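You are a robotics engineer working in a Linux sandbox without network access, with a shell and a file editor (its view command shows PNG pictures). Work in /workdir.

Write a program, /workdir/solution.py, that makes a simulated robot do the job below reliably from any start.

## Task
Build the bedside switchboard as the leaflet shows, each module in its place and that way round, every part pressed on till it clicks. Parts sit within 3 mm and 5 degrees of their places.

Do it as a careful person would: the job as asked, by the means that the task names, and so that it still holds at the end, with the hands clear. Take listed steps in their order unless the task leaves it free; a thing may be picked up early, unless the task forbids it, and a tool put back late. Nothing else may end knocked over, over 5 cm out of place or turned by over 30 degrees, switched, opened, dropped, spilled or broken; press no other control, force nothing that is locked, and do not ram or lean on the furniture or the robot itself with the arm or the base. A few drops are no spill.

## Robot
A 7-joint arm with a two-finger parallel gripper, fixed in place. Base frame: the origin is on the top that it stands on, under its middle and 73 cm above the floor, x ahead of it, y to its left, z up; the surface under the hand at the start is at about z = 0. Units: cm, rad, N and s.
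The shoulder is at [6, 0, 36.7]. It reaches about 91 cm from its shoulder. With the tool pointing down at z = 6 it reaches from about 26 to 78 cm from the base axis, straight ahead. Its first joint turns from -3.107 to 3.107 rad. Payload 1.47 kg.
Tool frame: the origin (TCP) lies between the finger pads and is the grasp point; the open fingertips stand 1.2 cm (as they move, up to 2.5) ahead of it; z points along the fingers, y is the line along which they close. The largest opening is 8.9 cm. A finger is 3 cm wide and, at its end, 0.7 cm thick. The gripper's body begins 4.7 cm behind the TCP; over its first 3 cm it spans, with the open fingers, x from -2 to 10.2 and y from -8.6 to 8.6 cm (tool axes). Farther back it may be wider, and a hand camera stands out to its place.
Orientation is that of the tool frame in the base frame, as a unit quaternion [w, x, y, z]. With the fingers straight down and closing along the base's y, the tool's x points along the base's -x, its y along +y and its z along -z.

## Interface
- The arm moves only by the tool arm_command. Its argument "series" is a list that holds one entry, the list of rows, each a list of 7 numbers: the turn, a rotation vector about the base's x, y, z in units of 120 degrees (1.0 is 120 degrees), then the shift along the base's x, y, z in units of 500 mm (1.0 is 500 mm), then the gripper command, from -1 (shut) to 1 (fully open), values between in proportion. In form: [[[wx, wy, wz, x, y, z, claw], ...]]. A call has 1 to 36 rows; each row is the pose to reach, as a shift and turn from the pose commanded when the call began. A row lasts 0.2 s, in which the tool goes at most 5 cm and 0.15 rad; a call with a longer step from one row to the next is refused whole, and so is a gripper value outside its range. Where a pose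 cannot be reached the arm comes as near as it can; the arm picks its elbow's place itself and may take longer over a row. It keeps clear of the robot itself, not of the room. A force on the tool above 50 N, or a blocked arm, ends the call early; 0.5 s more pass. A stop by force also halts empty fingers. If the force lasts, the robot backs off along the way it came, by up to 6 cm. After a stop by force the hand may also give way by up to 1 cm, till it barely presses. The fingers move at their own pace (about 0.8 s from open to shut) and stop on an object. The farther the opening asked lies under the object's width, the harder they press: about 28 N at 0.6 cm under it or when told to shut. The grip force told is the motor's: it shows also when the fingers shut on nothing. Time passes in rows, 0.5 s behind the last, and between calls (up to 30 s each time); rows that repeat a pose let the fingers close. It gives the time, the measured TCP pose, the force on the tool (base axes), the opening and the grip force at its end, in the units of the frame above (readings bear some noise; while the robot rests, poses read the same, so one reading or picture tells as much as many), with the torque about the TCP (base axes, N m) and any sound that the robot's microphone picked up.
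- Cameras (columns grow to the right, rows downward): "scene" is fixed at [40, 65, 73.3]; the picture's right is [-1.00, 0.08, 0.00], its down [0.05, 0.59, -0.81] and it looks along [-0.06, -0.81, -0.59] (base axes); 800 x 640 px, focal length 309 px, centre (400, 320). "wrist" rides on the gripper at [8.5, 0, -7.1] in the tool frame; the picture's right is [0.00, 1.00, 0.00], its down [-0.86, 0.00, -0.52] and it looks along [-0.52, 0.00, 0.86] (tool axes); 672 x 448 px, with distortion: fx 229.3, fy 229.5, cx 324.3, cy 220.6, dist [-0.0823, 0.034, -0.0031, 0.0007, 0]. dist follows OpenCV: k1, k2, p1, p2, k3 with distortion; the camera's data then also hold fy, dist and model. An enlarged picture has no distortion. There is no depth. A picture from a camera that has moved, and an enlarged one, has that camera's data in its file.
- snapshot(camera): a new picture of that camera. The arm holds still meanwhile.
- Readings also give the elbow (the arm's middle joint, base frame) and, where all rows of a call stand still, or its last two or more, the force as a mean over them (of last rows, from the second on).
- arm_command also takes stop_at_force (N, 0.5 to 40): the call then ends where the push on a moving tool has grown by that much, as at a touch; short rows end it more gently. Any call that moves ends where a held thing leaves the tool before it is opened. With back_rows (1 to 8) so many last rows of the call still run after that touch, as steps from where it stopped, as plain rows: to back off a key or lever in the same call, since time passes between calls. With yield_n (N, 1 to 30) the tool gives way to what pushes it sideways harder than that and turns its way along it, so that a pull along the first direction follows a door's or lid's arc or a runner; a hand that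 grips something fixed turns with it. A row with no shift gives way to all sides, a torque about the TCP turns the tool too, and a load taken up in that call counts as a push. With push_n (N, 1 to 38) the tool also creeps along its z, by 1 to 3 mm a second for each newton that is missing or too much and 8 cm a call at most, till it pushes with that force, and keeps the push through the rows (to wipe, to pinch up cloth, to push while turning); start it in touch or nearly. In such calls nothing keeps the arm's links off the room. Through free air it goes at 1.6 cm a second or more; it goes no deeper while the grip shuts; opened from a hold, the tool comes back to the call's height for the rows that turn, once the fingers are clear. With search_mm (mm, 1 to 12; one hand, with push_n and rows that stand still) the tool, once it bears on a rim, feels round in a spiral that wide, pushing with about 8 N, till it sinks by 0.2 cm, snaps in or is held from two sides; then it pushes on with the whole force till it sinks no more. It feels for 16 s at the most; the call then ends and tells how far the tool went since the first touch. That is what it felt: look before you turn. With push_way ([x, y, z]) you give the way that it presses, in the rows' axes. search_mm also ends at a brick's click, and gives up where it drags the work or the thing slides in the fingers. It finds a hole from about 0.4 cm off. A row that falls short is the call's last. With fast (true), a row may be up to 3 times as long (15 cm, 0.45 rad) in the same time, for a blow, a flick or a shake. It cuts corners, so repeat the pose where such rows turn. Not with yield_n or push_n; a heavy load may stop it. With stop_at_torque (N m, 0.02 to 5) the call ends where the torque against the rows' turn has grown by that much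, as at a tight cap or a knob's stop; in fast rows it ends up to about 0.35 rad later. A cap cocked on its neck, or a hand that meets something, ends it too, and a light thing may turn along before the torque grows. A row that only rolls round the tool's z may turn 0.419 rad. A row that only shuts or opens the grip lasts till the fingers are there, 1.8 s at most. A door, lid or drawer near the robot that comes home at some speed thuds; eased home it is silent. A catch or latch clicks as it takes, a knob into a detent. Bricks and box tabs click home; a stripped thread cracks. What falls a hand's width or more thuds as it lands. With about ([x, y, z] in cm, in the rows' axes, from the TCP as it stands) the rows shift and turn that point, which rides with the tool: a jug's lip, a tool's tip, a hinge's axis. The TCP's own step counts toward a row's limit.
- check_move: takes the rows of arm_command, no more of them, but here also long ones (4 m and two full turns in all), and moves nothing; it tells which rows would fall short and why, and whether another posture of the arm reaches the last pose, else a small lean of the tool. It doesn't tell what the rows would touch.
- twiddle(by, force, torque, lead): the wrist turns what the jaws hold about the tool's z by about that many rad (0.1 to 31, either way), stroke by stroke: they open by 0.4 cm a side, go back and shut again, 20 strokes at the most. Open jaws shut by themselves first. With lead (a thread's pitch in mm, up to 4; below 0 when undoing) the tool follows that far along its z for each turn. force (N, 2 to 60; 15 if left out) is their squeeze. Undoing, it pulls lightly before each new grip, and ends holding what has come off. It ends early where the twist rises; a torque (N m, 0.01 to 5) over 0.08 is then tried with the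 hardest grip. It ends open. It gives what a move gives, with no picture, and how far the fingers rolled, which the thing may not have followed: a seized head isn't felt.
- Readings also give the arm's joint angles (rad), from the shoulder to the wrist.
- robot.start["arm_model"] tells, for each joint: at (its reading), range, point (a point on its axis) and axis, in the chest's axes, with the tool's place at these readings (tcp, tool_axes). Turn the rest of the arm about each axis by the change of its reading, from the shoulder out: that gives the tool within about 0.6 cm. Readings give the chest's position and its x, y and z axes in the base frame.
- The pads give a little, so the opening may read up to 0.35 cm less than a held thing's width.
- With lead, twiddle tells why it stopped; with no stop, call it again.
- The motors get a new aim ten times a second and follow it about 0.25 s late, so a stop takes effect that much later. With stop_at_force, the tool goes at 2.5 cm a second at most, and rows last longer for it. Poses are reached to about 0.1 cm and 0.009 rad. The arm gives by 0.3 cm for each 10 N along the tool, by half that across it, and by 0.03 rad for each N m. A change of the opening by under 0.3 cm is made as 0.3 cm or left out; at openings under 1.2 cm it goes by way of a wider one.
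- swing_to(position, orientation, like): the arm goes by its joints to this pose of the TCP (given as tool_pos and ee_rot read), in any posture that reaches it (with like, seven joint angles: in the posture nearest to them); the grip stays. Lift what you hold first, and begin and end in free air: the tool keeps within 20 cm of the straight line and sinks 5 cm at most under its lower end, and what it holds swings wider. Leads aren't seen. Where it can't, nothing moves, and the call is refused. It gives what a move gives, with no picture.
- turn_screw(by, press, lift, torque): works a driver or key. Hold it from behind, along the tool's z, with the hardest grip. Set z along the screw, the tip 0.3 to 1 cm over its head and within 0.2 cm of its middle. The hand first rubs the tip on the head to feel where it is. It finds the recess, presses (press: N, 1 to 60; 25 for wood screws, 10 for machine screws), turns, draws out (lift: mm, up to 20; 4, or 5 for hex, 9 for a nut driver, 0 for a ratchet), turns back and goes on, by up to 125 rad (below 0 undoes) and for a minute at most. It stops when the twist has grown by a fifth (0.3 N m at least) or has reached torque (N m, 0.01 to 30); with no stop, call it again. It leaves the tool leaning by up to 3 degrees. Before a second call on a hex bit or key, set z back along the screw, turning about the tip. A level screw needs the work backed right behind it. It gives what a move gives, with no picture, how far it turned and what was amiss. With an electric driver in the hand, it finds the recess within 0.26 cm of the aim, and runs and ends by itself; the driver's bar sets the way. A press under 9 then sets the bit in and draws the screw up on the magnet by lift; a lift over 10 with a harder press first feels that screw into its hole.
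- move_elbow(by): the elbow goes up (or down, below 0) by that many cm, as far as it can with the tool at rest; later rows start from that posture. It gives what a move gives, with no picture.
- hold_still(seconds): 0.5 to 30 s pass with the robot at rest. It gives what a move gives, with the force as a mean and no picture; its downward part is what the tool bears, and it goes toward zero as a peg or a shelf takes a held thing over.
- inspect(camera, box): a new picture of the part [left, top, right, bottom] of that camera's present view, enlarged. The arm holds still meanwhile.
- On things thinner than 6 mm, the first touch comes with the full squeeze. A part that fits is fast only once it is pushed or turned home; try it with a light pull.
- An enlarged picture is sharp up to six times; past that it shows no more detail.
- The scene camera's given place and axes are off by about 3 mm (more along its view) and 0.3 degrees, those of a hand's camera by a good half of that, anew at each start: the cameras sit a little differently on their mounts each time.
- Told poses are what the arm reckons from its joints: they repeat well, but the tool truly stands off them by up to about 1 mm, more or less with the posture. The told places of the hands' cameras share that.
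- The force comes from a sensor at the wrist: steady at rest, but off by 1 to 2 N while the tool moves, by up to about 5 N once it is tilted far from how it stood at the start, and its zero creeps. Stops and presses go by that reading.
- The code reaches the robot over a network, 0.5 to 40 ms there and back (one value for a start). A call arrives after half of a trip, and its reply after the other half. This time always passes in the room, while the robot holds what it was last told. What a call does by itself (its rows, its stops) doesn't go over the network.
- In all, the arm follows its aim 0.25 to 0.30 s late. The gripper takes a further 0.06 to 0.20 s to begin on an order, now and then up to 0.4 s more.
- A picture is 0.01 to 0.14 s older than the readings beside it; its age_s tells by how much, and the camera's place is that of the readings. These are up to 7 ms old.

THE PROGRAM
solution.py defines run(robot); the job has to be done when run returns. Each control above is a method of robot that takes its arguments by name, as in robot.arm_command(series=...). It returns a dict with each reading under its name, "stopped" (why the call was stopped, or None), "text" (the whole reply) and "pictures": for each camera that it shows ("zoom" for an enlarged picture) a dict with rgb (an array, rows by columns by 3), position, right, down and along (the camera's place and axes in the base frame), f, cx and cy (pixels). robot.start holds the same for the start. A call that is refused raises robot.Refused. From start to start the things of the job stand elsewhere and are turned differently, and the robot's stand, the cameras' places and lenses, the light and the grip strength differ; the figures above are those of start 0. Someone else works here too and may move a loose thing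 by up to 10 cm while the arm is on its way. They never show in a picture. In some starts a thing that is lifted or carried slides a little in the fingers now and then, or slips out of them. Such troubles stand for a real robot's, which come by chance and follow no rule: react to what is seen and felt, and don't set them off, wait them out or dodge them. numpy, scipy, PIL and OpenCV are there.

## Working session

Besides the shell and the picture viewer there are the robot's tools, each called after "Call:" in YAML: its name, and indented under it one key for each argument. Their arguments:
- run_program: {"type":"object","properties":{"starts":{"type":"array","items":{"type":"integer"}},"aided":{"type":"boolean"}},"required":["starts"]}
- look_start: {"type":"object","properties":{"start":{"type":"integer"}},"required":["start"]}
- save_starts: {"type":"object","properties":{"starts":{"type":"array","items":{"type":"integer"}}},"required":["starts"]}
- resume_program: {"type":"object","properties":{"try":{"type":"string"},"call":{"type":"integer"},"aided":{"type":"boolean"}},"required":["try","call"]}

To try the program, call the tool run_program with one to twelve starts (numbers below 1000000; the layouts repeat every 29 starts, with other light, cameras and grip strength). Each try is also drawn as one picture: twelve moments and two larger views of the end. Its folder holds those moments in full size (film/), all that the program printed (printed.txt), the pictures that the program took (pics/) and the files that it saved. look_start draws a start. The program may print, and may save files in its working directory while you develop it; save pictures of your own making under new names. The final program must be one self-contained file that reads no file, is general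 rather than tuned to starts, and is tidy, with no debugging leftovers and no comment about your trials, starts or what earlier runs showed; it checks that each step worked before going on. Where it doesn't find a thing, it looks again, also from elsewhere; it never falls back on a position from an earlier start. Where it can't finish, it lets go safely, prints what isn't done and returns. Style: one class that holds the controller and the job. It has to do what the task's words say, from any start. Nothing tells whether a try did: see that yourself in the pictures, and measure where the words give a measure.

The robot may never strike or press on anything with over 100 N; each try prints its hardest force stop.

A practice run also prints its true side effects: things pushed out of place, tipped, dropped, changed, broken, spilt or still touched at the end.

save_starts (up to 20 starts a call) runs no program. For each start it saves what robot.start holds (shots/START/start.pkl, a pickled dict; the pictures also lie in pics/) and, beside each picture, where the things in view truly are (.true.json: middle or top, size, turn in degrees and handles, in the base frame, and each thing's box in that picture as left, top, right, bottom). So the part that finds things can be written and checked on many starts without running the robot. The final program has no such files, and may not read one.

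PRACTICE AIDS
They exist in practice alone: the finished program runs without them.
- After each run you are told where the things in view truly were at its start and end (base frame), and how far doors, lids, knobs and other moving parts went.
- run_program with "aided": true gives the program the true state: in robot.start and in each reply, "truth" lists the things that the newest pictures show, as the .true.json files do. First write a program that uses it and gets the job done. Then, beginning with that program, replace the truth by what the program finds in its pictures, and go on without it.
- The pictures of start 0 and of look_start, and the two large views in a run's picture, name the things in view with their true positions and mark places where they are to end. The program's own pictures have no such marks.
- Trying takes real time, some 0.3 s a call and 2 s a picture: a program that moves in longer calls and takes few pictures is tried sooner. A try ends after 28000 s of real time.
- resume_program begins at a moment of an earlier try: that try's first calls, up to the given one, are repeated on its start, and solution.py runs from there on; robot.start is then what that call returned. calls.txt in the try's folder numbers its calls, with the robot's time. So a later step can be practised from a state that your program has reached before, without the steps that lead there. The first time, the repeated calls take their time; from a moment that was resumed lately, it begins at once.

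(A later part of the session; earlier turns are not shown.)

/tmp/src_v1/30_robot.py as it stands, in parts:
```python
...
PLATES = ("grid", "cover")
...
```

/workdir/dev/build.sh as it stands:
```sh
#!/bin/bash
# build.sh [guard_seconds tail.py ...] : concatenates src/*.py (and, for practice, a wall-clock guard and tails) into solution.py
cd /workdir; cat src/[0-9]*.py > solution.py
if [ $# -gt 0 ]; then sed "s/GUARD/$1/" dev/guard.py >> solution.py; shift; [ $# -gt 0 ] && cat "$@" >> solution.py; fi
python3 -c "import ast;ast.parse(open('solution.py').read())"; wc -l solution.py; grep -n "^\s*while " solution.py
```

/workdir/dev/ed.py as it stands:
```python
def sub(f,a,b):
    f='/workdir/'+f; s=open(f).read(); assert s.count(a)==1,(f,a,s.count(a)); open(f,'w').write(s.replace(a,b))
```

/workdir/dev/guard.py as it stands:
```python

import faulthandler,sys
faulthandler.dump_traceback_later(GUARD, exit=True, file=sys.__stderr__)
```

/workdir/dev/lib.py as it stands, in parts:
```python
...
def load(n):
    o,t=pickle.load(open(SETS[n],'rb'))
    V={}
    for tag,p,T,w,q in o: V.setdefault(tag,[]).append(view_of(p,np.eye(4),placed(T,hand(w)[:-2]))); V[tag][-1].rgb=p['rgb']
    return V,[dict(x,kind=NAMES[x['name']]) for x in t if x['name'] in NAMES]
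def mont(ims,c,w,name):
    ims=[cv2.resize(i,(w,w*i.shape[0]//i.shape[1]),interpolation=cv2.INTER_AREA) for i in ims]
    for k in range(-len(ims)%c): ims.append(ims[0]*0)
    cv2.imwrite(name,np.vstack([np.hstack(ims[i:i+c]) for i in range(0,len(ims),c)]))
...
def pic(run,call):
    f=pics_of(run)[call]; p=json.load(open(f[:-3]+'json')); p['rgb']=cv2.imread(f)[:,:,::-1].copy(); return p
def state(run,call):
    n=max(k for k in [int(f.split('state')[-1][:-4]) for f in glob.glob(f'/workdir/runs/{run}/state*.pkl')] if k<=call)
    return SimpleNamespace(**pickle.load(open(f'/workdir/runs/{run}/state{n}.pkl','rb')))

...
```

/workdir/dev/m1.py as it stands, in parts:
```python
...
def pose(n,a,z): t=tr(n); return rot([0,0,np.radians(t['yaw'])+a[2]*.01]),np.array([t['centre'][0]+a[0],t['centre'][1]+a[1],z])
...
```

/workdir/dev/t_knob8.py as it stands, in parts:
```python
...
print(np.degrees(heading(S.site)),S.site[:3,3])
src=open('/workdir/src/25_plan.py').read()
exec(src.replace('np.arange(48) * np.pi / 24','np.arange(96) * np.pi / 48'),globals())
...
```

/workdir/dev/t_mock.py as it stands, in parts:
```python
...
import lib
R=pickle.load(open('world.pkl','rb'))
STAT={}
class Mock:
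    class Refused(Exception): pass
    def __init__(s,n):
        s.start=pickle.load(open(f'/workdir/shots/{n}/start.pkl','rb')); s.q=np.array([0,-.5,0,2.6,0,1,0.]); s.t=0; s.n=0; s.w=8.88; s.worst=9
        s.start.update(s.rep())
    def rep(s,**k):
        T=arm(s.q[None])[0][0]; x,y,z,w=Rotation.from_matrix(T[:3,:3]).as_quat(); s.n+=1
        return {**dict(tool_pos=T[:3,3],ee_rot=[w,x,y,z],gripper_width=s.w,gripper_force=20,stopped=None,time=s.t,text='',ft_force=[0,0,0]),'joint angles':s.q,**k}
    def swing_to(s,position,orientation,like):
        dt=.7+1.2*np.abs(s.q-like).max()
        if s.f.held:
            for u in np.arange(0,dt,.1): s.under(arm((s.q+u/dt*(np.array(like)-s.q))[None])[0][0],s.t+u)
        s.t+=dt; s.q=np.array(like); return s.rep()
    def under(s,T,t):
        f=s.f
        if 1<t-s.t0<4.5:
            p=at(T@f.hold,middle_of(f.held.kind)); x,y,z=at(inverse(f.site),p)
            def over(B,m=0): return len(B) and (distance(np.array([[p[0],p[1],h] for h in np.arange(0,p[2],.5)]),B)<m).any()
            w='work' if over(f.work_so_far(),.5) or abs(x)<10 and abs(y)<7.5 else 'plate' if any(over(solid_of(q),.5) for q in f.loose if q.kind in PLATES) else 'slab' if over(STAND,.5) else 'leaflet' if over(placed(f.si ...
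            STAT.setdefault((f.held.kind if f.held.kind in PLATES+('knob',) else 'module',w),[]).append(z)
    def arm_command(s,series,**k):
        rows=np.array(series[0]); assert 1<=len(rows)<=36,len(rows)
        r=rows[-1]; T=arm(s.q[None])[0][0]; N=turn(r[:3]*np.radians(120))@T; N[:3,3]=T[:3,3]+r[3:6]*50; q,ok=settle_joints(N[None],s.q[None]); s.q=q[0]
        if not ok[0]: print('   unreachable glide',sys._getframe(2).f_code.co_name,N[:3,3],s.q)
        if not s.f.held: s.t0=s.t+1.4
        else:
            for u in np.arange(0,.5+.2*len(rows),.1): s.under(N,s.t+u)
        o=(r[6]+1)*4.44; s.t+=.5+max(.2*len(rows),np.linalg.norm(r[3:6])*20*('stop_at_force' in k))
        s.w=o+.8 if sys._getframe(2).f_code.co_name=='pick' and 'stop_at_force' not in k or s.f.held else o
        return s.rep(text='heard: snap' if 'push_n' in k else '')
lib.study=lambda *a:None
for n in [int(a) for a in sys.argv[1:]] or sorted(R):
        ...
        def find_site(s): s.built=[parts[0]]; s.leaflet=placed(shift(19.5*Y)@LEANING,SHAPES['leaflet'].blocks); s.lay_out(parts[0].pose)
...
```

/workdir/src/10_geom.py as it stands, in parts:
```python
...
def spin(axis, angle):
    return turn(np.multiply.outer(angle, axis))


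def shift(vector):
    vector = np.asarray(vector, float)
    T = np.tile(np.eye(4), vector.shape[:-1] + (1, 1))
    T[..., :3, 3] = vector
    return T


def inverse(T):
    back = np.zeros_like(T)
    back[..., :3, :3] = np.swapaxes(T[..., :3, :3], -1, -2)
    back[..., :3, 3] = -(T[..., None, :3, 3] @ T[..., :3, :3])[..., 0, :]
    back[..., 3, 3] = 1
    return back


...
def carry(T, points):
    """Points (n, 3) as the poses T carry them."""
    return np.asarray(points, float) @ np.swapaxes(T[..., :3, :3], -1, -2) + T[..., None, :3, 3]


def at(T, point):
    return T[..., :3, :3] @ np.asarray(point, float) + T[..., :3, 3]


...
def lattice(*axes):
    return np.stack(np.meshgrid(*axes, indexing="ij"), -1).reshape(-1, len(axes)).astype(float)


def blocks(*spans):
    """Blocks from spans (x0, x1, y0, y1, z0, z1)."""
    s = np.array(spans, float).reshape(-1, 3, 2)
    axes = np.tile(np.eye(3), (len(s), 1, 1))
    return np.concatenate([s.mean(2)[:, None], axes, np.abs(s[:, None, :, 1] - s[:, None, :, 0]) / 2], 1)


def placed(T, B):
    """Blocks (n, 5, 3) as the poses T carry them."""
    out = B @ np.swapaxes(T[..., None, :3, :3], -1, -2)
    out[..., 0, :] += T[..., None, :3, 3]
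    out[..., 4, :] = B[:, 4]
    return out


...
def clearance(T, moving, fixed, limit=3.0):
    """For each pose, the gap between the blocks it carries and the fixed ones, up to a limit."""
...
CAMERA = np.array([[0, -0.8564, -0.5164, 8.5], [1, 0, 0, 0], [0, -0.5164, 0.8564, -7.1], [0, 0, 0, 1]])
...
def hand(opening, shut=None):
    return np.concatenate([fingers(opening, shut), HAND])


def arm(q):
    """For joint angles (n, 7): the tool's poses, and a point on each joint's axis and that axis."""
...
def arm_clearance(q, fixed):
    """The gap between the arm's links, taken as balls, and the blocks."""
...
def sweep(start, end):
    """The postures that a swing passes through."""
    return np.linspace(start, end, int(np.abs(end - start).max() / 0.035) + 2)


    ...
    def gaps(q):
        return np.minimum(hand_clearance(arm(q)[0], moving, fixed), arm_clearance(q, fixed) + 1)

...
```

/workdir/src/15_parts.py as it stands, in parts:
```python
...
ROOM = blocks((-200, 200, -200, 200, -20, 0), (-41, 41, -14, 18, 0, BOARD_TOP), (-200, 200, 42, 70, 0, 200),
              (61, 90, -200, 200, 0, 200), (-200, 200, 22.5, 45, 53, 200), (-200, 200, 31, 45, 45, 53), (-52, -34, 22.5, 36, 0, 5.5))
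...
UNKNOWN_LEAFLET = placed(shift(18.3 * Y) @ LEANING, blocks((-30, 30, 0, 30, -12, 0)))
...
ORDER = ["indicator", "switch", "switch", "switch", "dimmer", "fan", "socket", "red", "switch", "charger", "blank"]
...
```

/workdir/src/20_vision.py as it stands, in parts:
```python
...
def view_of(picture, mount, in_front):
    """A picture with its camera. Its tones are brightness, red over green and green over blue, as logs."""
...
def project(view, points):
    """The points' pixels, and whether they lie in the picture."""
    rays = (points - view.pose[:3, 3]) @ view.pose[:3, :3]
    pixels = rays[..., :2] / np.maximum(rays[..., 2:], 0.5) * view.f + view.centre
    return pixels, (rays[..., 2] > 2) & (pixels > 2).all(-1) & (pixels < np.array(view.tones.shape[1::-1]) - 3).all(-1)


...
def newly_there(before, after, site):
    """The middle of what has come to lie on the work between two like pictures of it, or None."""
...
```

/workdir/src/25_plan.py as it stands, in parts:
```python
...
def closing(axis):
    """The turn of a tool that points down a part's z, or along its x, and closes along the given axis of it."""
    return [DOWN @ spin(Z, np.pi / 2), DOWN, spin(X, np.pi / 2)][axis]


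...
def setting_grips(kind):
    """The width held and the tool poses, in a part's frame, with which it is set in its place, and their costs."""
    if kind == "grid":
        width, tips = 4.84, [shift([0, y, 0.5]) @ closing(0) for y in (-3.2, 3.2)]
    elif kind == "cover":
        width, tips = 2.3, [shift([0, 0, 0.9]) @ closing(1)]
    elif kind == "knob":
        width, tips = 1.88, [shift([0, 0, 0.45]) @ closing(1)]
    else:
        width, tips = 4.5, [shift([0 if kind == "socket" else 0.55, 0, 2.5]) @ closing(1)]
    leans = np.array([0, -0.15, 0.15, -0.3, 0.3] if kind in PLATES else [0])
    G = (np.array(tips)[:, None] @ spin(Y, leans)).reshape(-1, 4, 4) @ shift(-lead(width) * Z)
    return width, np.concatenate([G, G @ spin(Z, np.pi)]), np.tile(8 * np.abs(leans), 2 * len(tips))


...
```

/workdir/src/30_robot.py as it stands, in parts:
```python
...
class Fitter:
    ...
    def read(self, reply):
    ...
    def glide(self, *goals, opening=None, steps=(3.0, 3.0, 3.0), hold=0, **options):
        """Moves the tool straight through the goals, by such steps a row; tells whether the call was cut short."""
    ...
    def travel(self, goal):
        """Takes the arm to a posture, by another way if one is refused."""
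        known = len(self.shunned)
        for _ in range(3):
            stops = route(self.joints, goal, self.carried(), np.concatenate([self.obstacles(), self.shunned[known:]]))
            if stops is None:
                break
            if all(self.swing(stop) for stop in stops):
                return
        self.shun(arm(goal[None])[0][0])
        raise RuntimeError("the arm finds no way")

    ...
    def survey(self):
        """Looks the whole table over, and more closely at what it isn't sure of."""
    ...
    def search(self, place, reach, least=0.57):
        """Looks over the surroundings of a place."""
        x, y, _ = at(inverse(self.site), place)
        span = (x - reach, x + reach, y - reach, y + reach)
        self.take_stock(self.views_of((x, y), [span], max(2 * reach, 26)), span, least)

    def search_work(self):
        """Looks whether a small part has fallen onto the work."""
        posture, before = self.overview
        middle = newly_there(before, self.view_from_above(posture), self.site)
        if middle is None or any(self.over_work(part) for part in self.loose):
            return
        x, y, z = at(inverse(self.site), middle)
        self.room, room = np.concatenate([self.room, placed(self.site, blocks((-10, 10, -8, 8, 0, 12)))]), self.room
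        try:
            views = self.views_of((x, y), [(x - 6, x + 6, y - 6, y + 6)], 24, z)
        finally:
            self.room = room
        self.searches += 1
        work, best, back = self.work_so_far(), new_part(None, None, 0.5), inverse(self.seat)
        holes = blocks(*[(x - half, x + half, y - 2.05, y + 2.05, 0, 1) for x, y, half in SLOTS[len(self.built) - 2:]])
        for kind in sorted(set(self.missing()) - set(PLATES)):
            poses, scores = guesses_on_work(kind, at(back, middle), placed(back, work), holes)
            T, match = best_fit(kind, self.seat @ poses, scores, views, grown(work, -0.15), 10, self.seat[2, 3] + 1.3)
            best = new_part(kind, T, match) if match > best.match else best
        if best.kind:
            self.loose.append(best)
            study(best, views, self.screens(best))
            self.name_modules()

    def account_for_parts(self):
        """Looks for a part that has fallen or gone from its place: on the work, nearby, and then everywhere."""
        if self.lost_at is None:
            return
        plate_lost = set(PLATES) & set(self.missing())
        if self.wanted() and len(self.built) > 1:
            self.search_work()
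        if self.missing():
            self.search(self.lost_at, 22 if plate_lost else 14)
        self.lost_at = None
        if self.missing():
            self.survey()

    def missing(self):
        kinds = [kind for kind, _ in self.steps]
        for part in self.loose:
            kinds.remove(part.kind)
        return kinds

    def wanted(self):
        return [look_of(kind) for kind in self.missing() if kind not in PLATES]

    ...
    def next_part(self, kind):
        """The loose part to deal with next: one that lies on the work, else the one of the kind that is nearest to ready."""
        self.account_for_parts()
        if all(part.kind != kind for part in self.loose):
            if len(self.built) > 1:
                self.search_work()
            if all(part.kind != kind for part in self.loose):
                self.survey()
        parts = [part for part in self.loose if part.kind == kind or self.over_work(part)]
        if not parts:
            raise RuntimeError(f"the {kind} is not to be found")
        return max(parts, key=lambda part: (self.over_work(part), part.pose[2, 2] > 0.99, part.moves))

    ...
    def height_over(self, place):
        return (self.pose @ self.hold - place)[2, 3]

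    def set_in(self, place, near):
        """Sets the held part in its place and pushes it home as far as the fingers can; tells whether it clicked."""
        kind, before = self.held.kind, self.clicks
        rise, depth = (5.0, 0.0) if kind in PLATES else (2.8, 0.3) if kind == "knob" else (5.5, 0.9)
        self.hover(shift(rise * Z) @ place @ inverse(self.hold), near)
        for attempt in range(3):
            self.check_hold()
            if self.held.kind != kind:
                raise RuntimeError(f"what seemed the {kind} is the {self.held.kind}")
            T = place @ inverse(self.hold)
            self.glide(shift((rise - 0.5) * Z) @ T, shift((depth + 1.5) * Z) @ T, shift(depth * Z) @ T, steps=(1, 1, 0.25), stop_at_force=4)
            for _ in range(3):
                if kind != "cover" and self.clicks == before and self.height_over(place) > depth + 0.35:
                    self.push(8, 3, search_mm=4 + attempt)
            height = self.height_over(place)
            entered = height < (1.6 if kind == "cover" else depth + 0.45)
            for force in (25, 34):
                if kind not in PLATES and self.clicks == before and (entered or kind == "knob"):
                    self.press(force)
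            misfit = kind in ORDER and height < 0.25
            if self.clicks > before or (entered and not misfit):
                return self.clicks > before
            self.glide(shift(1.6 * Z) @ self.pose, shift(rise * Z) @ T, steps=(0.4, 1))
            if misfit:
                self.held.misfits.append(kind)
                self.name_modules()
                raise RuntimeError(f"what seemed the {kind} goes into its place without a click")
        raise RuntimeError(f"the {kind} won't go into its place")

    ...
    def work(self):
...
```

View /tmp/a.jpg

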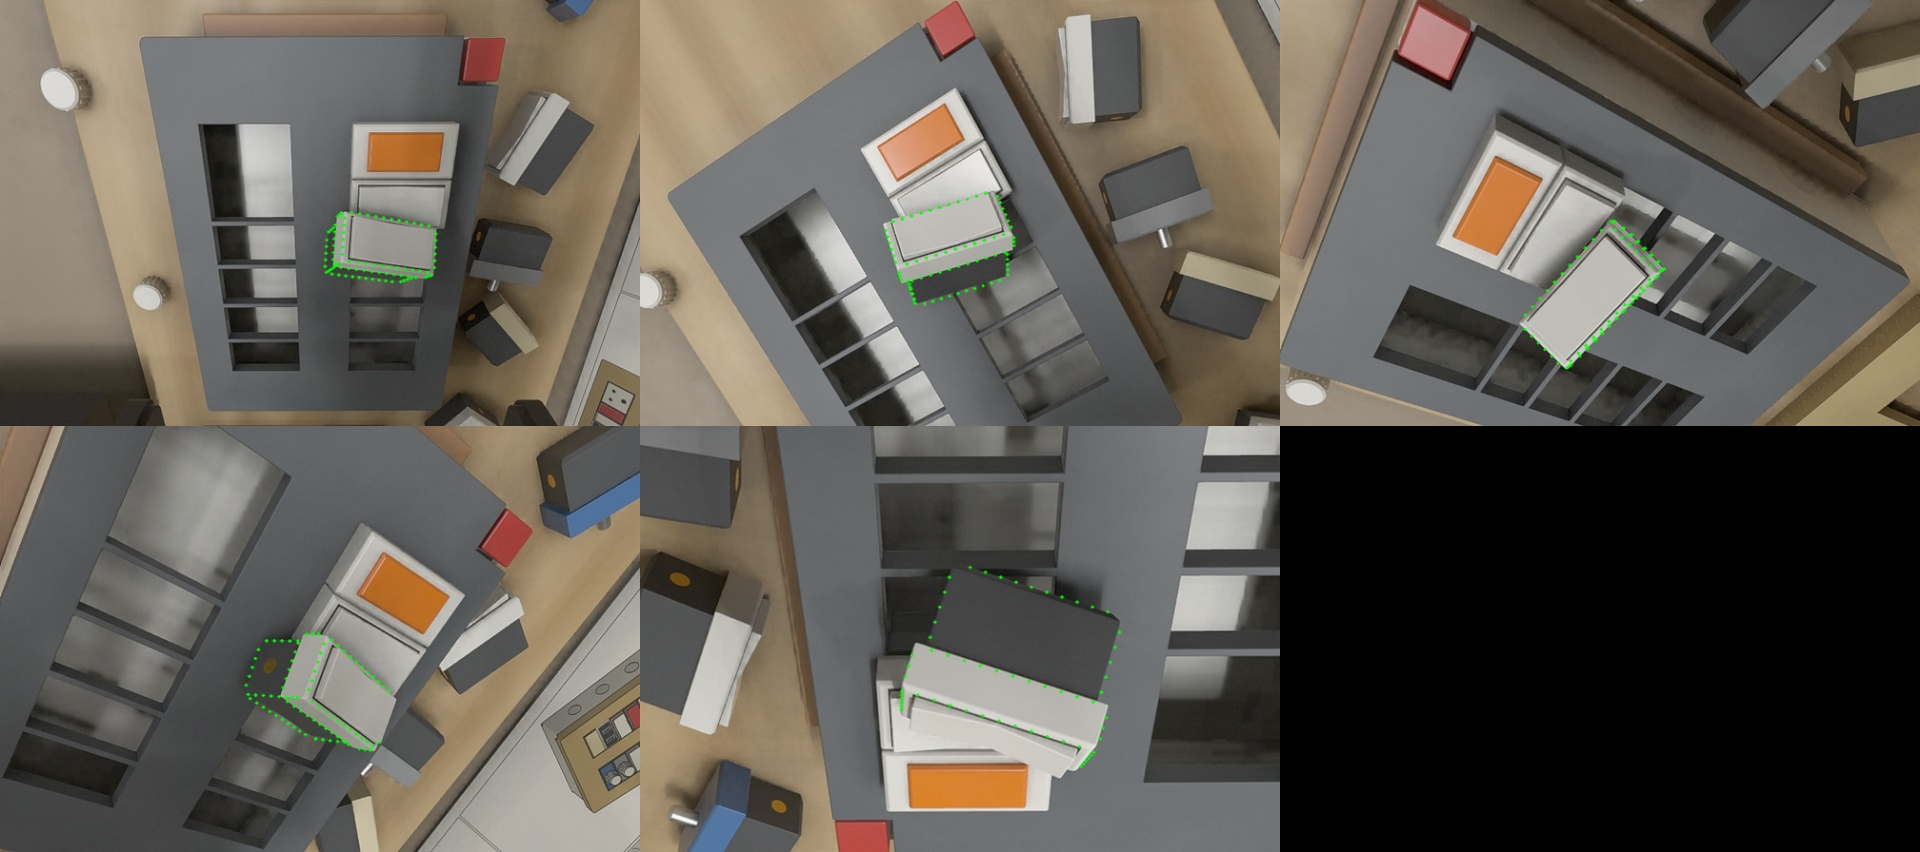

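```bash
cd /workdir/runs; for r in 02[3-7]*; do grep -A1 "photo views_of<search_work" $r/log.txt | grep "on work" | cut -c1-110 | sed "s/^/$r/"; done; for r in 027_start21 027_start20; do echo $r; cat $r/printed.txt | cut -c1-200 | tail -12; grep -n "STOP" $r/log.txt | grep -v "changed by as much\|left the tool" | cut -c1-230; done
```

```text
023_start14   on work []
023_start15   on work []
023_start17   on work []
023_start19   on work ['switch [-1.21  3.24  8.25] up 0.98 m 0.73']
023_start19   on work []
023_start6   on work []
023_start9   on work []
025_start15   on work []
026_start15   on work []
026_start43   on work ['indicator [-5.76  3.44  7.86] up 0.86 m 0.76']
026_start43   on work []
026_start67   on work []
026_start67   on work []
026_start67   on work []
027_start22   on work []
027_start23   on work []
027_start23   on work ['switch [-1.3   3.54  7.94] up 0.85 m 0.59']
027_start23   on work []
027_start26   on work ['switch [1.11 3.55 7.63] up 1.00 m 0.74']
027_start26   on work []
027_start26   on work []
027_start96   on work ['indicator [-5.92  3.25  8.4 ] up 0.98 m 0.73']
027_start96   on work []
027_start21
the switch slipped out of the fingers
the charger is no longer where it was
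the cover slipped out of the fingers
the switchboard is built
sim 1006 calls 562
5:5 6.9 <genexpr><travel<look  [ 29.64 -26.21  37.92] w 8.88 F [0.9 4.  1.2] dq 0.18  STOP the force on the tool passed its limit at 50 N (the readings are from after the stop); the commanded pose is n
6:6 8.0 <genexpr><travel<look  [ 28.17 -26.67  38.36] w 8.08 F [-0.4  0.5  0.6] dq 0.15  STOP the force on the tool passed its limit at 54 N (the readings are from after the stop); the commanded pose is n
7:7 9.4 <genexpr><travel<look  [ 25.85 -27.73  37.81] w 8.0 F [0.3 0.4 1.2] dq 0.70  STOP the force on the tool passed its limit at 50 N (the readings are from after the stop); the commanded pose is n
8:8 10.3 <genexpr><travel<look  [ 25.23 -27.65  37.51] w 7.72 F [-0.2  0.4 -0.4] dq 0.29  STOP the force on the tool passed its limit at 50 N (the readings are from after the stop); the commanded pose is n
9:9 11.2 <genexpr><travel<look  [ 25.63 -27.52  37.6 ] w 7.72 F [-0.2  0.5 -0.2] dq 0.28  STOP the force on the tool passed its limit at 50 N (the readings are from after the stop); the commanded pose is n
10:10 12.6 <genexpr><travel<look  [ 23.16 -29.81  36.9 ] w 7.68 F [0.  0.6 0.2] dq 0.17  STOP the force on the tool passed its limit at 59 N (the readings are from after the stop); the commanded pose is n
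154:122 237.3 push<set_in<do_step {'push_n': 8, 'search_mm': 4} [-5.28  3.53 10.7 ] w 4.48 F [0.5 0.9 0.9]   STOP stopped in row 3: it sank and bears again, or is held from two sides; the commanded pose is now the measured o
176:140 268.2 push<set_in<do_step {'push_n': 8, 'search_mm': 4} [-2.87  3.4  10.61] w 4.48 F [1.1 1.1 0.6]   STOP stopped in row 3: it sank and bears again, or is held from two sides; the commanded pose is now the measured o
223:181 343.1 push<set_in<do_step {'push_n': 8, 'search_mm': 4} [-0.71  3.45 10.66] w 4.48 F [1.  0.2 0.7]   STOP stopped in row 3: it sank and bears again, or is held from two sides; the commanded pose is now the measured o
259:212 400.2 push<set_in<do_step {'push_n': 8, 'search_mm': 4} [ 1.61  3.48 10.7 ] w 4.48 F [0.9 0.3 0.6]   STOP stopped in row 3: it sank and bears again, or is held from two sides; the commanded pose is now the measured o
294:242 453.3 push<set_in<do_step {'push_n': 8, 'search_mm': 4} [ 4.13  3.47 10.6 ] w 4.48 F [0.6 0.4 1.1]   STOP stopped in row 3: it sank and bears again, or is held from two sides; the commanded pose is now the measured o
330:273 506.2 push<set_in<do_step {'push_n': 8, 'search_mm': 4} [ 6.47  3.39 10.75] w 4.48 F [1.2 0.6 0.8]   STOP stopped in row 3: it sank and bears again, or is held from two sides; the commanded pose is now the measured o
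352:291 536.0 push<set_in<do_step {'push_n': 8, 'search_mm': 4} [-4.61 -3.57 10.17] w 4.48 F [0.4 0.  1.3]   STOP stopped in row 3: it sank and bears again, or is held from two sides; the commanded pose is now the measured o
400:333 615.2 push<set_in<do_step {'push_n': 8, 'search_mm': 4} [-0.51 -3.57 10.71] w 4.48 F [1.1 0.4 1.1]   STOP stopped in row 3: it sank and bears again, or is held from two sides; the commanded pose is now the measured o
472:392 718.2 push<set_in<do_step {'push_n': 8, 'search_mm': 4} [ 1.71 -3.53 10.63] w 4.48 F [0.5 0.2 0.8]   STOP stopped in row 3: it sank and bears again, or is held from two sides; the commanded pose is now the measured o
539:446 812.2 push<set_in<do_step {'push_n': 8, 'search_mm': 4} [ 3.95 -3.58 10.71] w 4.52 F [0.9 0.3 0.3]   STOP stopped in row 3: it sank and bears again, or is held from two sides; the commanded pose is now the measured o
574:476 863.7 push<set_in<do_step {'push_n': 8, 'search_mm': 4} [ 6.25 -3.55 11.  ] w 4.48 F [ 0.2  0.1 -0.1]   STOP stopped in row 3: it sank and bears again, or is held from two sides; the commanded pose is now the measured o
672:557 995.2 push<set_in<do_step {'push_n': 8, 'search_mm': 4} [ 5.71  3.47 11.48] w 1.84 F [ 0.9 -0.1  0.6]   STOP stopped in row 3: it sank and bears again, or is held from two sides; the commanded pose is now the measured o
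027_start20
the cover slipped out of the fingers
the switchboard is built
sim 1052 calls 520
117:90 179.6 push<set_in<do_step {'push_n': 8, 'search_mm': 4} [-5.28  3.46 10.5 ] w 4.48 F [0.7 0.5 1.2]   STOP stopped in row 3: it sank and bears again, or is held from two sides; the commanded pose is now the measured o
139:108 211.0 push<set_in<do_step {'push_n': 8, 'search_mm': 4} [-2.8   3.39 10.72] w 4.48 F [ 0.7 -0.1  1. ]   STOP stopped in row 3: it sank and bears again, or is held from two sides; the commanded pose is now the measured o
187:150 292.5 push<set_in<do_step {'push_n': 8, 'search_mm': 4} [-0.47  3.36 10.6 ] w 4.48 F [ 0.8 -0.3  1.1]   STOP stopped in row 3: it sank and bears again, or is held from two sides; the commanded pose is now the measured o
222:180 350.7 push<set_in<do_step {'push_n': 8, 'search_mm': 4} [ 1.94  3.38 10.67] w 4.48 F [ 0.7 -0.3  0.8]   STOP stopped in row 3: it sank and bears again, or is held from two sides; the commanded pose is now the measured o
268:220 430.8 push<set_in<do_step {'push_n': 8, 'search_mm': 4} [ 4.15  3.36 10.69] w 4.48 F [ 0.6 -0.5  1. ]   STOP stopped in row 3: it sank and bears again, or is held from two sides; the commanded pose is now the measured o
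314:260 505.4 push<set_in<do_step {'push_n': 8, 'search_mm': 4} [ 6.4   3.37 10.64] w 4.48 F [ 0.8 -0.3  1.4]   STOP stopped in row 3: it sank and bears again, or is held from two sides; the commanded pose is now the measured o
336:278 540.7 push<set_in<do_step {'push_n': 8, 'search_mm': 4} [-4.53 -3.51 10.15] w 4.48 F [-0.4 -0.4  1.2]   STOP stopped in row 3: it sank and bears again, or is held from two sides; the commanded pose is now the measured o
383:319 620.4 push<set_in<do_step {'push_n': 8, 'search_mm': 4} [-0.55 -3.62 10.58] w 4.48 F [ 0.9 -0.3  1.3]   STOP stopped in row 3: it sank and bears again, or is held from two sides; the commanded pose is now the measured o
419:350 678.8 push<set_in<do_step {'push_n': 8, 'search_mm': 4} [ 1.74 -3.59 10.62] w 4.52 F [0.  0.2 2.2]   STOP stopped in row 3: it sank and bears again, or is held from two sides; the commanded pose is now the measured o
453:379 735.1 push<set_in<do_step {'push_n': 8, 'search_mm': 4} [ 4.   -3.68 11.13] w 4.48 F [1.  0.  1.4]   STOP stopped in row 3: it sank and bears again, or is held from two sides; the commanded pose is now the measured o
489:410 789.6 push<set_in<do_step {'push_n': 8, 'search_mm': 4} [ 6.18 -3.61 10.99] w 4.48 F [ 0.7 -0.4  1.4]   STOP stopped in row 3: it sank and bears again, or is held from two sides; the commanded pose is now the measured o
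543:456 928.7 push<press<press_home {'push_n': 36, 'yield_n': 2} [ 0.24 -0.59 10.8 ] w 0.0 F [-0.6  0.   2.7]  HEARD snap STOP stopped in row 7: the force on the tool passed its limit at 50 N (the readings are from after the stop)
565:474 959.5 push<set_in<do_step {'push_n': 8, 'search_mm': 4} [ 3.47  3.48 11.62] w 1.84 F [-0.2 -0.4  1.4]   STOP stopped in row 3: it sank and bears again, or is held from two sides; the commanded pose is now the measured ogrep: 024_start15/log.txt: No such file or directory
```

```bash
cd /workdir/dev; rm -f /tmp/*.jpg; python3 - <<'EOF'
from lib import *
ims=[]
for run in ['026_start67','027_start22','027_start26','027_start96','026_start43','026_start15']:
    L=open(f'/workdir/runs/{run}/log.txt').read().split('\n')
    for i,l in enumerate(L):
        if 'on work []' in l and 'views_of<search_work' in L[i-1]:
            c=[int(x.split()[0]) for x in L[:i] if 'photo view_from_above<search_work' in x][-1]
            b=[int(x.split()[0]) for x in L[:i] if 'photo view_from_above<check_work' in x][-1]
            why=[x for x in L[:i] if x.startswith('!!')][-1:]
            print(run,b,c,why); ims+=[pic(run,b)['rgb'][:,:,::-1],pic(run,c)['rgb'][:,:,::-1]]
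mont(ims,6,320,'/tmp/a.jpg')
EOF
```

```text
026_start67 458 517 ["!!  the knob can't be reached"]
026_start67 458 545 ["!!  the knob can't be reached"]
026_start67 458 563 ["!!  the knob can't be reached"]
027_start22 266 282 ['!!  the switch slipped out of the fingers']
027_start26 307 317 ['!!  the socket slipped out of the fingers']
027_start26 392 425 ['!!  the switch slipped out of the fingers']
027_start96 354 375 ['!!  the fingers met something by the dimmer']
026_start43 190 213 ['!!  the switch slipped out of the fingers']
026_start15 443 451 ['!!  the fingers met something by the blank']
```

View /tmp/a.jpg

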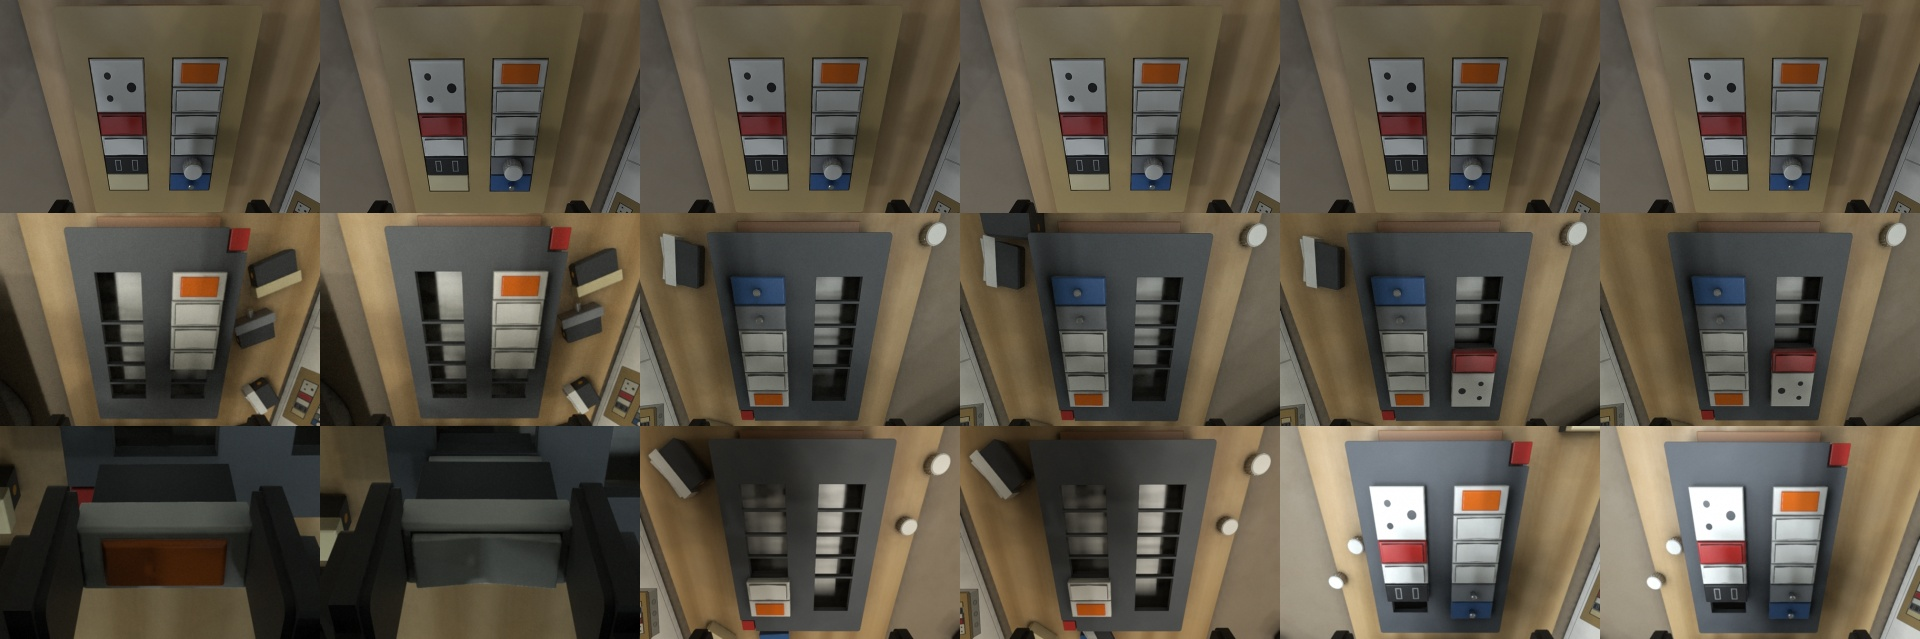

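```bash
cd /workdir/dev; sed -n '/^280 /,/^292 /p' ../runs/027_start22/log.txt | cut -c1-150; python3 - <<'EOF'
from lib import *
for run,b,c in [('026_start67',458,517),('027_start22',266,282),('027_start26',307,317),('027_start26',392,425),('026_start43',190,213),('026_start15',443,451)]:
    S=state(run,c); V=[view_of(pic(run,k),S.mount,blocks()) for k in (b,c)]
    m=newly_there(*V,S.site); print(run,None if m is None else at(inverse(S.site),m))
EOF
```

```text
280 602.8 grip<view_from_above<search_work  [ 3.54 13.44 10.19] w 8.9 F [-0.1  0.1 -0.1]   
281 605.1 <genexpr><travel<view_from_above  [ 0.01 -0.01 21.04] w 8.9 F [0.2 0.3 0.2]   
282 photo view_from_above<search_work [209, 49, 437, 269]
283 607.2 <genexpr><travel<look  [ 3.46  5.5  23.49] w 8.9 F [-0.4  0.1 -0.1]   
284 photo views_of<search_work [247, 89, 403, 249]
285 609.5 <genexpr><travel<look  [-3.29 12.15 23.56] w 8.9 F [0.1 0.3 0. ]   
286 photo views_of<search_work [246, 88, 403, 225]
287 612.2 <genexpr><travel<look  [-3.34  3.48 24.06] w 8.9 F [-0.3  0.1  0.3]   
288 photo views_of<search_work [239, 89, 397, 228]
289 614.6 <genexpr><travel<look  [ 8.58  3.96 23.55] w 8.9 F [ 0.   0.1 -0.4]   
290 616.7 <genexpr><travel<look  [11.23  7.07 16.9 ] w 8.9 F [ 0.   0.4 -0.4]   
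291 photo views_of<search_work [259, 133, 390, 227]
   on work []
292 645.0 <genexpr><travel<look  [ 5.04 17.93 20.01] w 8.9 F [-0.1  0.1 -0.5]   
026_start67 [4.96 5.31 9.  ]
027_start22 [-2.07  7.02  9.  ]
027_start26 [9.76 6.41 9.  ]
027_start26 [7.92 7.08 9.  ]
026_start43 [-8.86  2.95  9.  ]
026_start15 [-5.32  6.17  9.  ]
```

```bash
cd /workdir/dev; python3 - <<'EOF'
from ed import sub
sub('src/30_robot.py','''        """Looks whether a small part has fallen onto the work."""
        posture, before = self.overview
''','''        """Looks whether a small part has fallen onto the work."""
        if len(self.built) < 2 or not self.wanted():
            return
        posture, before = self.overview
''')
sub('src/30_robot.py','''        plate_lost = set(PLATES) & set(self.missing())
        if self.wanted() and len(self.built) > 1:
            self.search_work()
        if self.missing():
            self.search(self.lost_at, 22 if plate_lost else 14)
        self.lost_at = None
        if self.missing():
            self.survey()
''','''        self.search_work()
        if self.missing():
            self.search(self.lost_at, 22 if set(PLATES) & set(self.missing()) else 14)
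        self.lost_at = None
        self.search_work()
        if self.missing():
            self.survey()
''')
sub('src/30_robot.py','''            if len(self.built) > 1:
                self.search_work()
            if all(part.kind != kind for part in self.loose):
                self.survey()
''','''            self.search_work()
        if all(part.kind != kind for part in self.loose):
            self.survey()
''')
sub('src/30_robot.py','''            for _ in range(3):
                if kind != "cover" and''','''            if kind in ORDER and self.height_over(place) > 4.0:
                self.glide(shift(2 * Z) @ self.pose)
                self.lost_at = place[:3, 3]
                raise RuntimeError(f"something lies in the place of the {kind}")
            for _ in range(3):
                if kind != "cover" and''')
sub('src/30_robot.py','''height < (1.6 if kind == "cover"''','''height < (2.0 if kind == "cover"''')
sub('src/25_plan.py','''        width, tips = 2.3, [shift([0, 0, 0.9]) @ closing(1)]''','''        width, tips = 2.3, [shift([x, 0, 0.9]) @ closing(1) for x in (0, -2.5, 2.5)]''')
sub('src/25_plan.py','''    return width, np.concatenate([G, G @ spin(Z, np.pi)]), np.tile(8 * np.abs(leans), 2 * len(tips))
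''','''    cost = np.add.outer([1.2 * abs(tip[0, 3]) for tip in tips], 8 * np.abs(leans)).ravel()
    return width, np.concatenate([G, G @ spin(Z, np.pi)]), np.tile(cost, 2)
''')
EOF
for n in 448 607 640; do sed -n "$((n-8)),$((n))p" ../runs/027_start96/log.txt | cut -c1-200; echo; done; grep -c "met something" ../runs/02[67]*/log.txt
```

```text
365 824.1 let_go<put<rearrange  [-29.82   8.65   5.06] w 5.21 F [-0.2  0.3 -0.9]   
366 825.7 withdraw<put<rearrange  [-29.42   9.89  10.  ] w 5.21 F [-0.1 -0.2 -0.3]   
367 828.1 grip<pick<rearrange  [-29.44   9.88   9.98] w 5.92 F [-0.1  0.5 -0.5]   
368 829.9 <genexpr><travel<pick  [-28.26  14.41   8.66] w 5.92 F [-0.3 -0.4 -0.1]   
369 photo pick<rearrange [252, 153, 394, 254]
   confirm dimmer [-29.52   9.75   2.77] up 0.04 m 0.73 moved [ 0.21  0.09 -0.  ] True 
370 832.8 approach<pick<rearrange {'stop_at_force': 6} [-28.88  12.53   6.22] w 5.92 F [-0.1  0.1  0.7]   STOP stopped in row 3: the force on the tool changed by as much as was asked; the commanded po
371 834.4 withdraw<pick<rearrange  [-27.89  15.75   9.99] w 5.92 F [-0.1  0.2 -0.7]   
!!  the fingers met something by the dimmer

495 1079.6 withdraw<put<rearrange  [-34.01  12.98   8.46] w 5.21 F [-0.2 -0.1 -1. ]   
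496 1081.3 grip<pick<rearrange  [-34.01  13.02   8.45] w 5.88 F [ 0.  -0.2 -0.5]   
497 1083.2 <genexpr><travel<pick  [-33.06  10.33  13.19] w 5.88 F [-0.1 -0.3 -0.2]   
498 1085.2 <genexpr><travel<pick  [-24.04  10.49   8.94] w 5.88 F [-0.6  0.4 -0.3]   
499 photo pick<rearrange [252, 156, 396, 263]
   confirm red [-28.52  11.57   2.77] up 0.04 m 0.74 moved [-0.12  0.07 -0.  ] True 
500 1087.4 approach<pick<rearrange {'stop_at_force': 6} [-25.3   10.82   7.59] w 5.92 F [-1.6  0.8  2.3]   STOP stopped in row 2: the force on the tool changed by as much as was asked; the commanded p
501 1088.9 withdraw<pick<rearrange  [-22.42   9.91  11.73] w 5.88 F [-0.7  0.1 -0.4]   
!!  the fingers met something by the red

521 1122.2 let_go<put<rearrange  [-28.03  13.99   4.51] w 5.67 F [-0.1  0.4  0. ]   
522 1123.7 withdraw<put<rearrange  [-28.02  13.91   9.57] w 5.67 F [-0.3  0.4 -0.3]   
523 1125.9 grip<pick<rearrange  [-28.03  13.94   9.55] w 6.01 F [-0.5  0.2 -0.3]   
524 1127.8 <genexpr><travel<pick  [-24.91  17.2    8.87] w 6.01 F [-0.6  0.5 -0.3]   
525 photo pick<rearrange [255, 136, 390, 250]
   confirm red [-28.91  13.15   2.77] up 0.04 m 0.85 moved [-0.03  0.03 -0.  ] True 
526 1129.9 approach<pick<rearrange {'stop_at_force': 6} [-25.54  16.43   7.6 ] w 5.84 F [-0.2 -1.2  2.5]   STOP stopped in row 2: the force on the tool changed by as much as was asked; the commanded p
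527 1131.5 withdraw<pick<rearrange  [-23.6   18.48  11.77] w 5.8 F [-0.5  0.4 -0.3]   
!!  the fingers met something by the red

../runs/026_start15/log.txt:2
../runs/026_start29/log.txt:0
../runs/026_start33/log.txt:0
../runs/026_start35/log.txt:0
../runs/026_start36/log.txt:0
../runs/026_start43/log.txt:1
../runs/026_start44/log.txt:0
../runs/026_start67/log.txt:0
../runs/027_start20/log.txt:0
../runs/027_start21/log.txt:0
../runs/027_start22/log.txt:0
../runs/027_start23/log.txt:0
../runs/027_start24/log.txt:0
../runs/027_start25/log.txt:0
../runs/027_start26/log.txt:0
../runs/027_start27/log.txt:0
../runs/027_start28/log.txt:0
../runs/027_start96/log.txt:3
```

```bash
cd /workdir/dev; python3 - <<'EOF'
import glob,re,numpy as np
Z=[]
for f in glob.glob('/workdir/runs/02[3-7]*/log.txt'):
    kind=None
    for l in open(f):
        if l.startswith('== step'): kind=l.split()[3]
        if 'set_in<do_step' in l and "'stop_at_force': 4" in l and kind not in('grid','cover','knob'):
            z=float(re.search(r'\[([^\]]*)\]',l).group(1).split()[2]); Z.append((round(z-10.0,1),f.split('/')[-2],kind))
z=np.array([a[0] for a in Z]); print(len(z),np.percentile(z,[0,5,50,95,99])); print(sorted(Z)[-12:])
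EOF
python3 t_mock.py 0 3 4 5 7 8 9 10 12 13 16 19 | grep -v "^('"
```

```text
290 [1.    1.4   2.    2.555 5.511]
[(3.0, '023_start6', 'blank'), (3.0, '027_start20', 'switch'), (3.1, '027_start23', 'switch'), (5.3, '027_start23', 'switch'), (5.4, '027_start23', 'switch'), (5.4, '027_start23', 'switch'), (5.4, '027_start23', 'switch'), (5.4, '027_start23', 'switch'), (5.5, '027_start23', 'switch'), (5.6, '027_start23', 'switch'), (5.6, '027_start23', 'switch'), (5.8, '027_start23', 'switch')]
the switchboard is built
0 calls 387 sim 561 cpu 18
   awk pick switch [2.32] [-0.36  0.68  0.    2.89  0.2  -1.16  0.12] [ 38.94 -17.63   8.65]
the switchboard is built
3 calls 372 sim 537 cpu 21
the switchboard is built
4 calls 354 sim 519 cpu 18
the switchboard is built
5 calls 375 sim 534 cpu 16
the switchboard is built
7 calls 400 sim 583 cpu 25
the switchboard is built
8 calls 344 sim 496 cpu 17
  raked
the switchboard is built
9 calls 355 sim 509 cpu 35
the switchboard is built
10 calls 398 sim 567 cpu 19
the switchboard is built
12 calls 418 sim 591 cpu 24
the switchboard is built
13 calls 388 sim 563 cpu 22
the switchboard is built
16 calls 403 sim 574 cpu 24
   unreachable glide withdraw [33.64 45.47  6.41] [ 0.7   1.63  0.02  0.44  0.72  2.05 -2.43]
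the switchboard is built
19 calls 390 sim 562 cpu 21
```

Call:
save_starts:
  starts: [20,21,22,23,24,25,26,27,28]

```text
shots/20: start.pkl, pics/000_scene.true.json, pics/000_wrist.true.json
shots/21: start.pkl, pics/000_scene.true.json, pics/000_wrist.true.json
shots/22: start.pkl, pics/000_scene.true.json, pics/000_wrist.true.json
shots/23: start.pkl, pics/000_scene.true.json, pics/000_wrist.true.json
shots/24: start.pkl, pics/000_scene.true.json, pics/000_wrist.true.json
shots/25: start.pkl, pics/000_scene.true.json, pics/000_wrist.true.json
shots/26: start.pkl, pics/000_scene.true.json, pics/000_wrist.true.json
shots/27: start.pkl, pics/000_scene.true.json, pics/000_wrist.true.json
shots/28: start.pkl, pics/000_scene.true.json, pics/000_wrist.true.json
```

```bash
cd /workdir/dev; cat > t_site.py <<'EOF'
from lib import *
import lib,json
src=open('t_mock.py').read(); STAT={}; exec(src[src.index('class Mock'):src.index('lib.study')])
R=pickle.load(open('world.pkl','rb')); SITES={n:R[n][0] for n in R}
for run in glob.glob('/workdir/runs/02[3-7]*'):
    f=glob.glob(run+'/state*.pkl')
    if f: SITES[int(run.split('start')[1])%29]=pickle.load(open(f[0],'rb'))['site']
lib.find_case=lambda *a:None
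for n in range(29):
    if n not in SITES or SITES[n] is None or not os.path.exists(f'/workdir/shots/{n}/start.pkl'): continue
    q0=np.array(pickle.load(open(f'/workdir/shots/{n}/start.pkl','rb'))['joint angles'])
    m=Mock(n); m.q=q0; m.start.update(m.rep()); room=placed(SITES[n],np.concatenate([ROOM,UNKNOWN_LEAFLET])); gaps=[]; looks=[]
    class D(Fitter):
        def swing(s,g,k=3):
            q=sweep(s.joints,g); gaps.append(min(clearance(arm(q)[0],hand(8.9),room,20).min(),arm_clearance(q,room).min())); return super().swing(g,k)
        def photo(s,p):
            C=s.pose@CAMERA; v=SimpleNamespace(pose=C,f=229,centre=np.array([324,220]),tones=np.zeros((448,672,1)))
            px,ok=project(v,carry(SITES[n],lattice([-10,10],[-7.5,7.5],[6.5]))); looks.append(int((ok&(px[:,1]<378)).sum()))
    m.f=f=D(m)
    try: f.find_site()
    except RuntimeError: pass
    print(n,'y0',round(f.first_y),'case',SITES[n][:2,3].round(),'corners seen',looks,'swings',len(gaps),'least gap',round(min(gaps),1))
EOF
python3 t_site.py
```

```text
0 y0 -21 case [45. -2.] corners seen [4, 3, 3, 4, 4, 2, 1] swings 7 least gap 4.8
3 y0 30 case [33.  6.] corners seen [4, 4, 3, 4, 3, 3, 2] swings 7 least gap 5.1
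4 y0 -9 case [38. -2.] corners seen [4, 3, 4, 4, 4, 2, 1] swings 8 least gap -1.9
5 y0 -24 case [ 36. -33.] corners seen [1, 4, 0, 4, 0, 4, 0] swings 7 least gap 3.1
6 y0 -19 case [45. -2.] corners seen [4, 3, 3, 4, 4, 2, 1] swings 7 least gap 2.6
7 y0 -24 case [ 33. -14.] corners seen [3, 4, 1, 4, 2, 4, 0] swings 7 least gap 5.3
8 y0 13 case [41.  6.] corners seen [4, 4, 3, 4, 4, 2, 1] swings 7 least gap 5.1
9 y0 10 case [41.  6.] corners seen [4, 4, 3, 4, 4, 2, 1] swings 7 least gap 5.1
10 y0 14 case [48.  2.] corners seen [4, 3, 4, 4, 4, 2, 1] swings 7 least gap 3.2
12 y0 -17 case [45. -2.] corners seen [4, 3, 4, 4, 4, 2, 1] swings 7 least gap 1.3
13 y0 10 case [ 33. -14.] corners seen [4, 2, 4, 4, 4, 1, 4] swings 7 least gap 5.1
14 y0 -8 case [45.  5.] corners seen [4, 2, 4, 4, 4, 2, 3] swings 8 least gap -0.3
15 y0 2 case [45.  5.] corners seen [4, 4, 3, 4, 4, 2, 1] swings 7 least gap 1.2
16 y0 -9 case [ 30. -33.] corners seen [1, 4, 0, 4, 1, 4, 0] swings 8 least gap -1.9
17 y0 -8 case [ 33. -15.] corners seen [3, 4, 1, 4, 2, 4, 0] swings 8 least gap -0.2
18 y0 -8 case [41. -5.] corners seen [4, 4, 3, 4, 4, 2, 1] swings 8 least gap -1.8
19 y0 -2 case [33. 15.] corners seen [3, 1, 4, 2, 4, 0, 4] swings 7 least gap 5.1
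20 y0 -3 case [33.  6.] corners seen [4, 3, 4, 3, 4, 2, 3] swings 7 least gap 5.1
21 y0 32 case [33. 25.] corners seen [2, 4, 1, 3, 1, 4, 0] swings 7 least gap 5.1
22 y0 -15 case [33. 15.] corners seen [4, 2, 4, 3, 4, 1, 4] swings 7 least gap 1.9
23 y0 35 case [28. 31.] corners seen [1, 4, 0, 2, 1, 4, 0] swings 7 least gap 4.5
24 y0 -29 case [41. -5.] corners seen [4, 4, 3, 4, 4, 2, 1] swings 7 least gap 4.7
25 y0 -25 case [45. -2.] corners seen [4, 3, 4, 4, 4, 2, 1] swings 7 least gap 5.6
26 y0 29 case [41.  6.] corners seen [4, 4, 3, 4, 4, 2, 1] swings 7 least gap 5.1
27 y0 -38 case [33. -4.] corners seen [4, 4, 2, 4, 4, 3, 2] swings 7 least gap 5.6
28 y0 9 case [41.  2.] corners seen [4, 3, 4, 4, 4, 2, 2] swings 7 least gap 5.1
```

```bash
cd /workdir/dev; python3 - <<'EOF'
s=open('t_site.py').read()
s=s.replace("return super().swing(g,k)","""(gaps[-1]<2 and print('   look',len(looks),'gap',round(gaps[-1],1),'hand',[round(clearance(arm(q)[0],hand(8.9),room[[i]],20).min()) for i in range(len(room))],'arm',[round(arm_clearance(q,room[[i]]).min()) for i in range(len(room))],s.pose[:3,3],arm(g[None])[0][0,:3,3])); return super().swing(g,k)""")
open('t_site.py','w').write(s)
EOF
python3 t_site.py | grep -A1 "   look"
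```

```text
   look 0 gap -1.9 hand [20, 20, 20, 20, 14, 20, 20, 20] arm [-2, -2, -2, -2, -2, -2, -2, -2] [35.25 -7.3  30.07] [35.04  2.02 44.43]
   look 0 gap -0.3 hand [20, 20, 20, 20, 18, 20, 20, 20] arm [0, 0, 0, 0, 0, 0, 0, 0] [35.04  2.02 44.43] [37.17  4.87 38.56]
4 y0 -9 case [38. -2.] corners seen [4, 3, 4, 4, 4, 2, 1] swings 8 least gap -1.9
--
   look 0 gap 1.3 hand [20, 20, 20, 20, 15, 20, 20, 20] arm [1, 1, 1, 1, 1, 1, 1, 1] [ 33.42 -13.39  34.45] [37.17  4.87 38.56]
12 y0 -17 case [45. -2.] corners seen [4, 3, 4, 4, 4, 2, 1] swings 7 least gap 1.3
--
   look 0 gap -0.3 hand [20, 20, 20, 20, 14, 20, 20, 20] arm [0, 0, 0, 0, 0, 0, 0, 0] [35.4  -6.53 29.85] [36.8   2.26 48.34]
   look 0 gap 1.9 hand [20, 20, 20, 20, 17, 20, 20, 20] arm [2, 2, 2, 2, 2, 2, 2, 2] [36.8   2.26 48.34] [37.17  4.87 38.56]
14 y0 -8 case [45.  5.] corners seen [4, 2, 4, 4, 4, 2, 3] swings 8 least gap -0.3
   look 0 gap 1.2 hand [20, 20, 20, 20, 11, 20, 20, 20] arm [8, 8, 8, 1, 8, 8, 8, 8] [35.97  1.52 29.27] [37.17 -4.87 38.56]
15 y0 2 case [45.  5.] corners seen [4, 4, 3, 4, 4, 2, 1] swings 7 least gap 1.2
   look 0 gap -1.9 hand [20, 20, 20, 20, 20, 20, 20, 20] arm [-2, -2, -2, -2, -2, -2, -2, -2] [35.26 -7.26 29.3 ] [35.08  2.28 44.07]
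   look 0 gap -0.4 hand [20, 20, 20, 20, 20, 20, 20, 20] arm [0, 0, 0, 0, 0, 0, 0, 0] [35.08  2.28 44.07] [37.17  4.87 38.56]
16 y0 -9 case [ 30. -33.] corners seen [1, 4, 0, 4, 1, 4, 0] swings 8 least gap -1.9
   look 0 gap -0.2 hand [20, 20, 20, 20, 12, 20, 20, 20] arm [0, 0, 0, 0, 0, 0, 0, 0] [35.4  -6.54 32.48] [36.7   1.38 49.54]
17 y0 -8 case [ 33. -15.] corners seen [3, 4, 1, 4, 2, 4, 0] swings 8 least gap -0.2
   look 0 gap -1.8 hand [20, 20, 20, 20, 20, 20, 20, 20] arm [-2, -2, -2, -2, -2, -2, -2, -2] [35.51 -5.93 36.36] [34.63  0.89 47.42]
   look 0 gap 0.6 hand [20, 20, 20, 20, 20, 20, 20, 20] arm [1, 1, 1, 1, 1, 1, 1, 1] [34.63  0.89 47.42] [37.17  4.87 38.56]
18 y0 -8 case [41. -5.] corners seen [4, 4, 3, 4, 4, 2, 1] swings 8 least gap -1.8
--
   look 0 gap 1.9 hand [20, 20, 20, 20, 10, 18, 20, 20] arm [2, 2, 2, 2, 2, 2, 2, 2] [ 34.15 -11.38  28.98] [37.17  4.87 38.56]
22 y0 -15 case [33. 15.] corners seen [4, 2, 4, 3, 4, 1, 4] swings 7 least gap 1.9
```

```bash
cd /workdir; dev/build.sh 3300 dev/log_tail.py
```

```text
1986 solution.py
```

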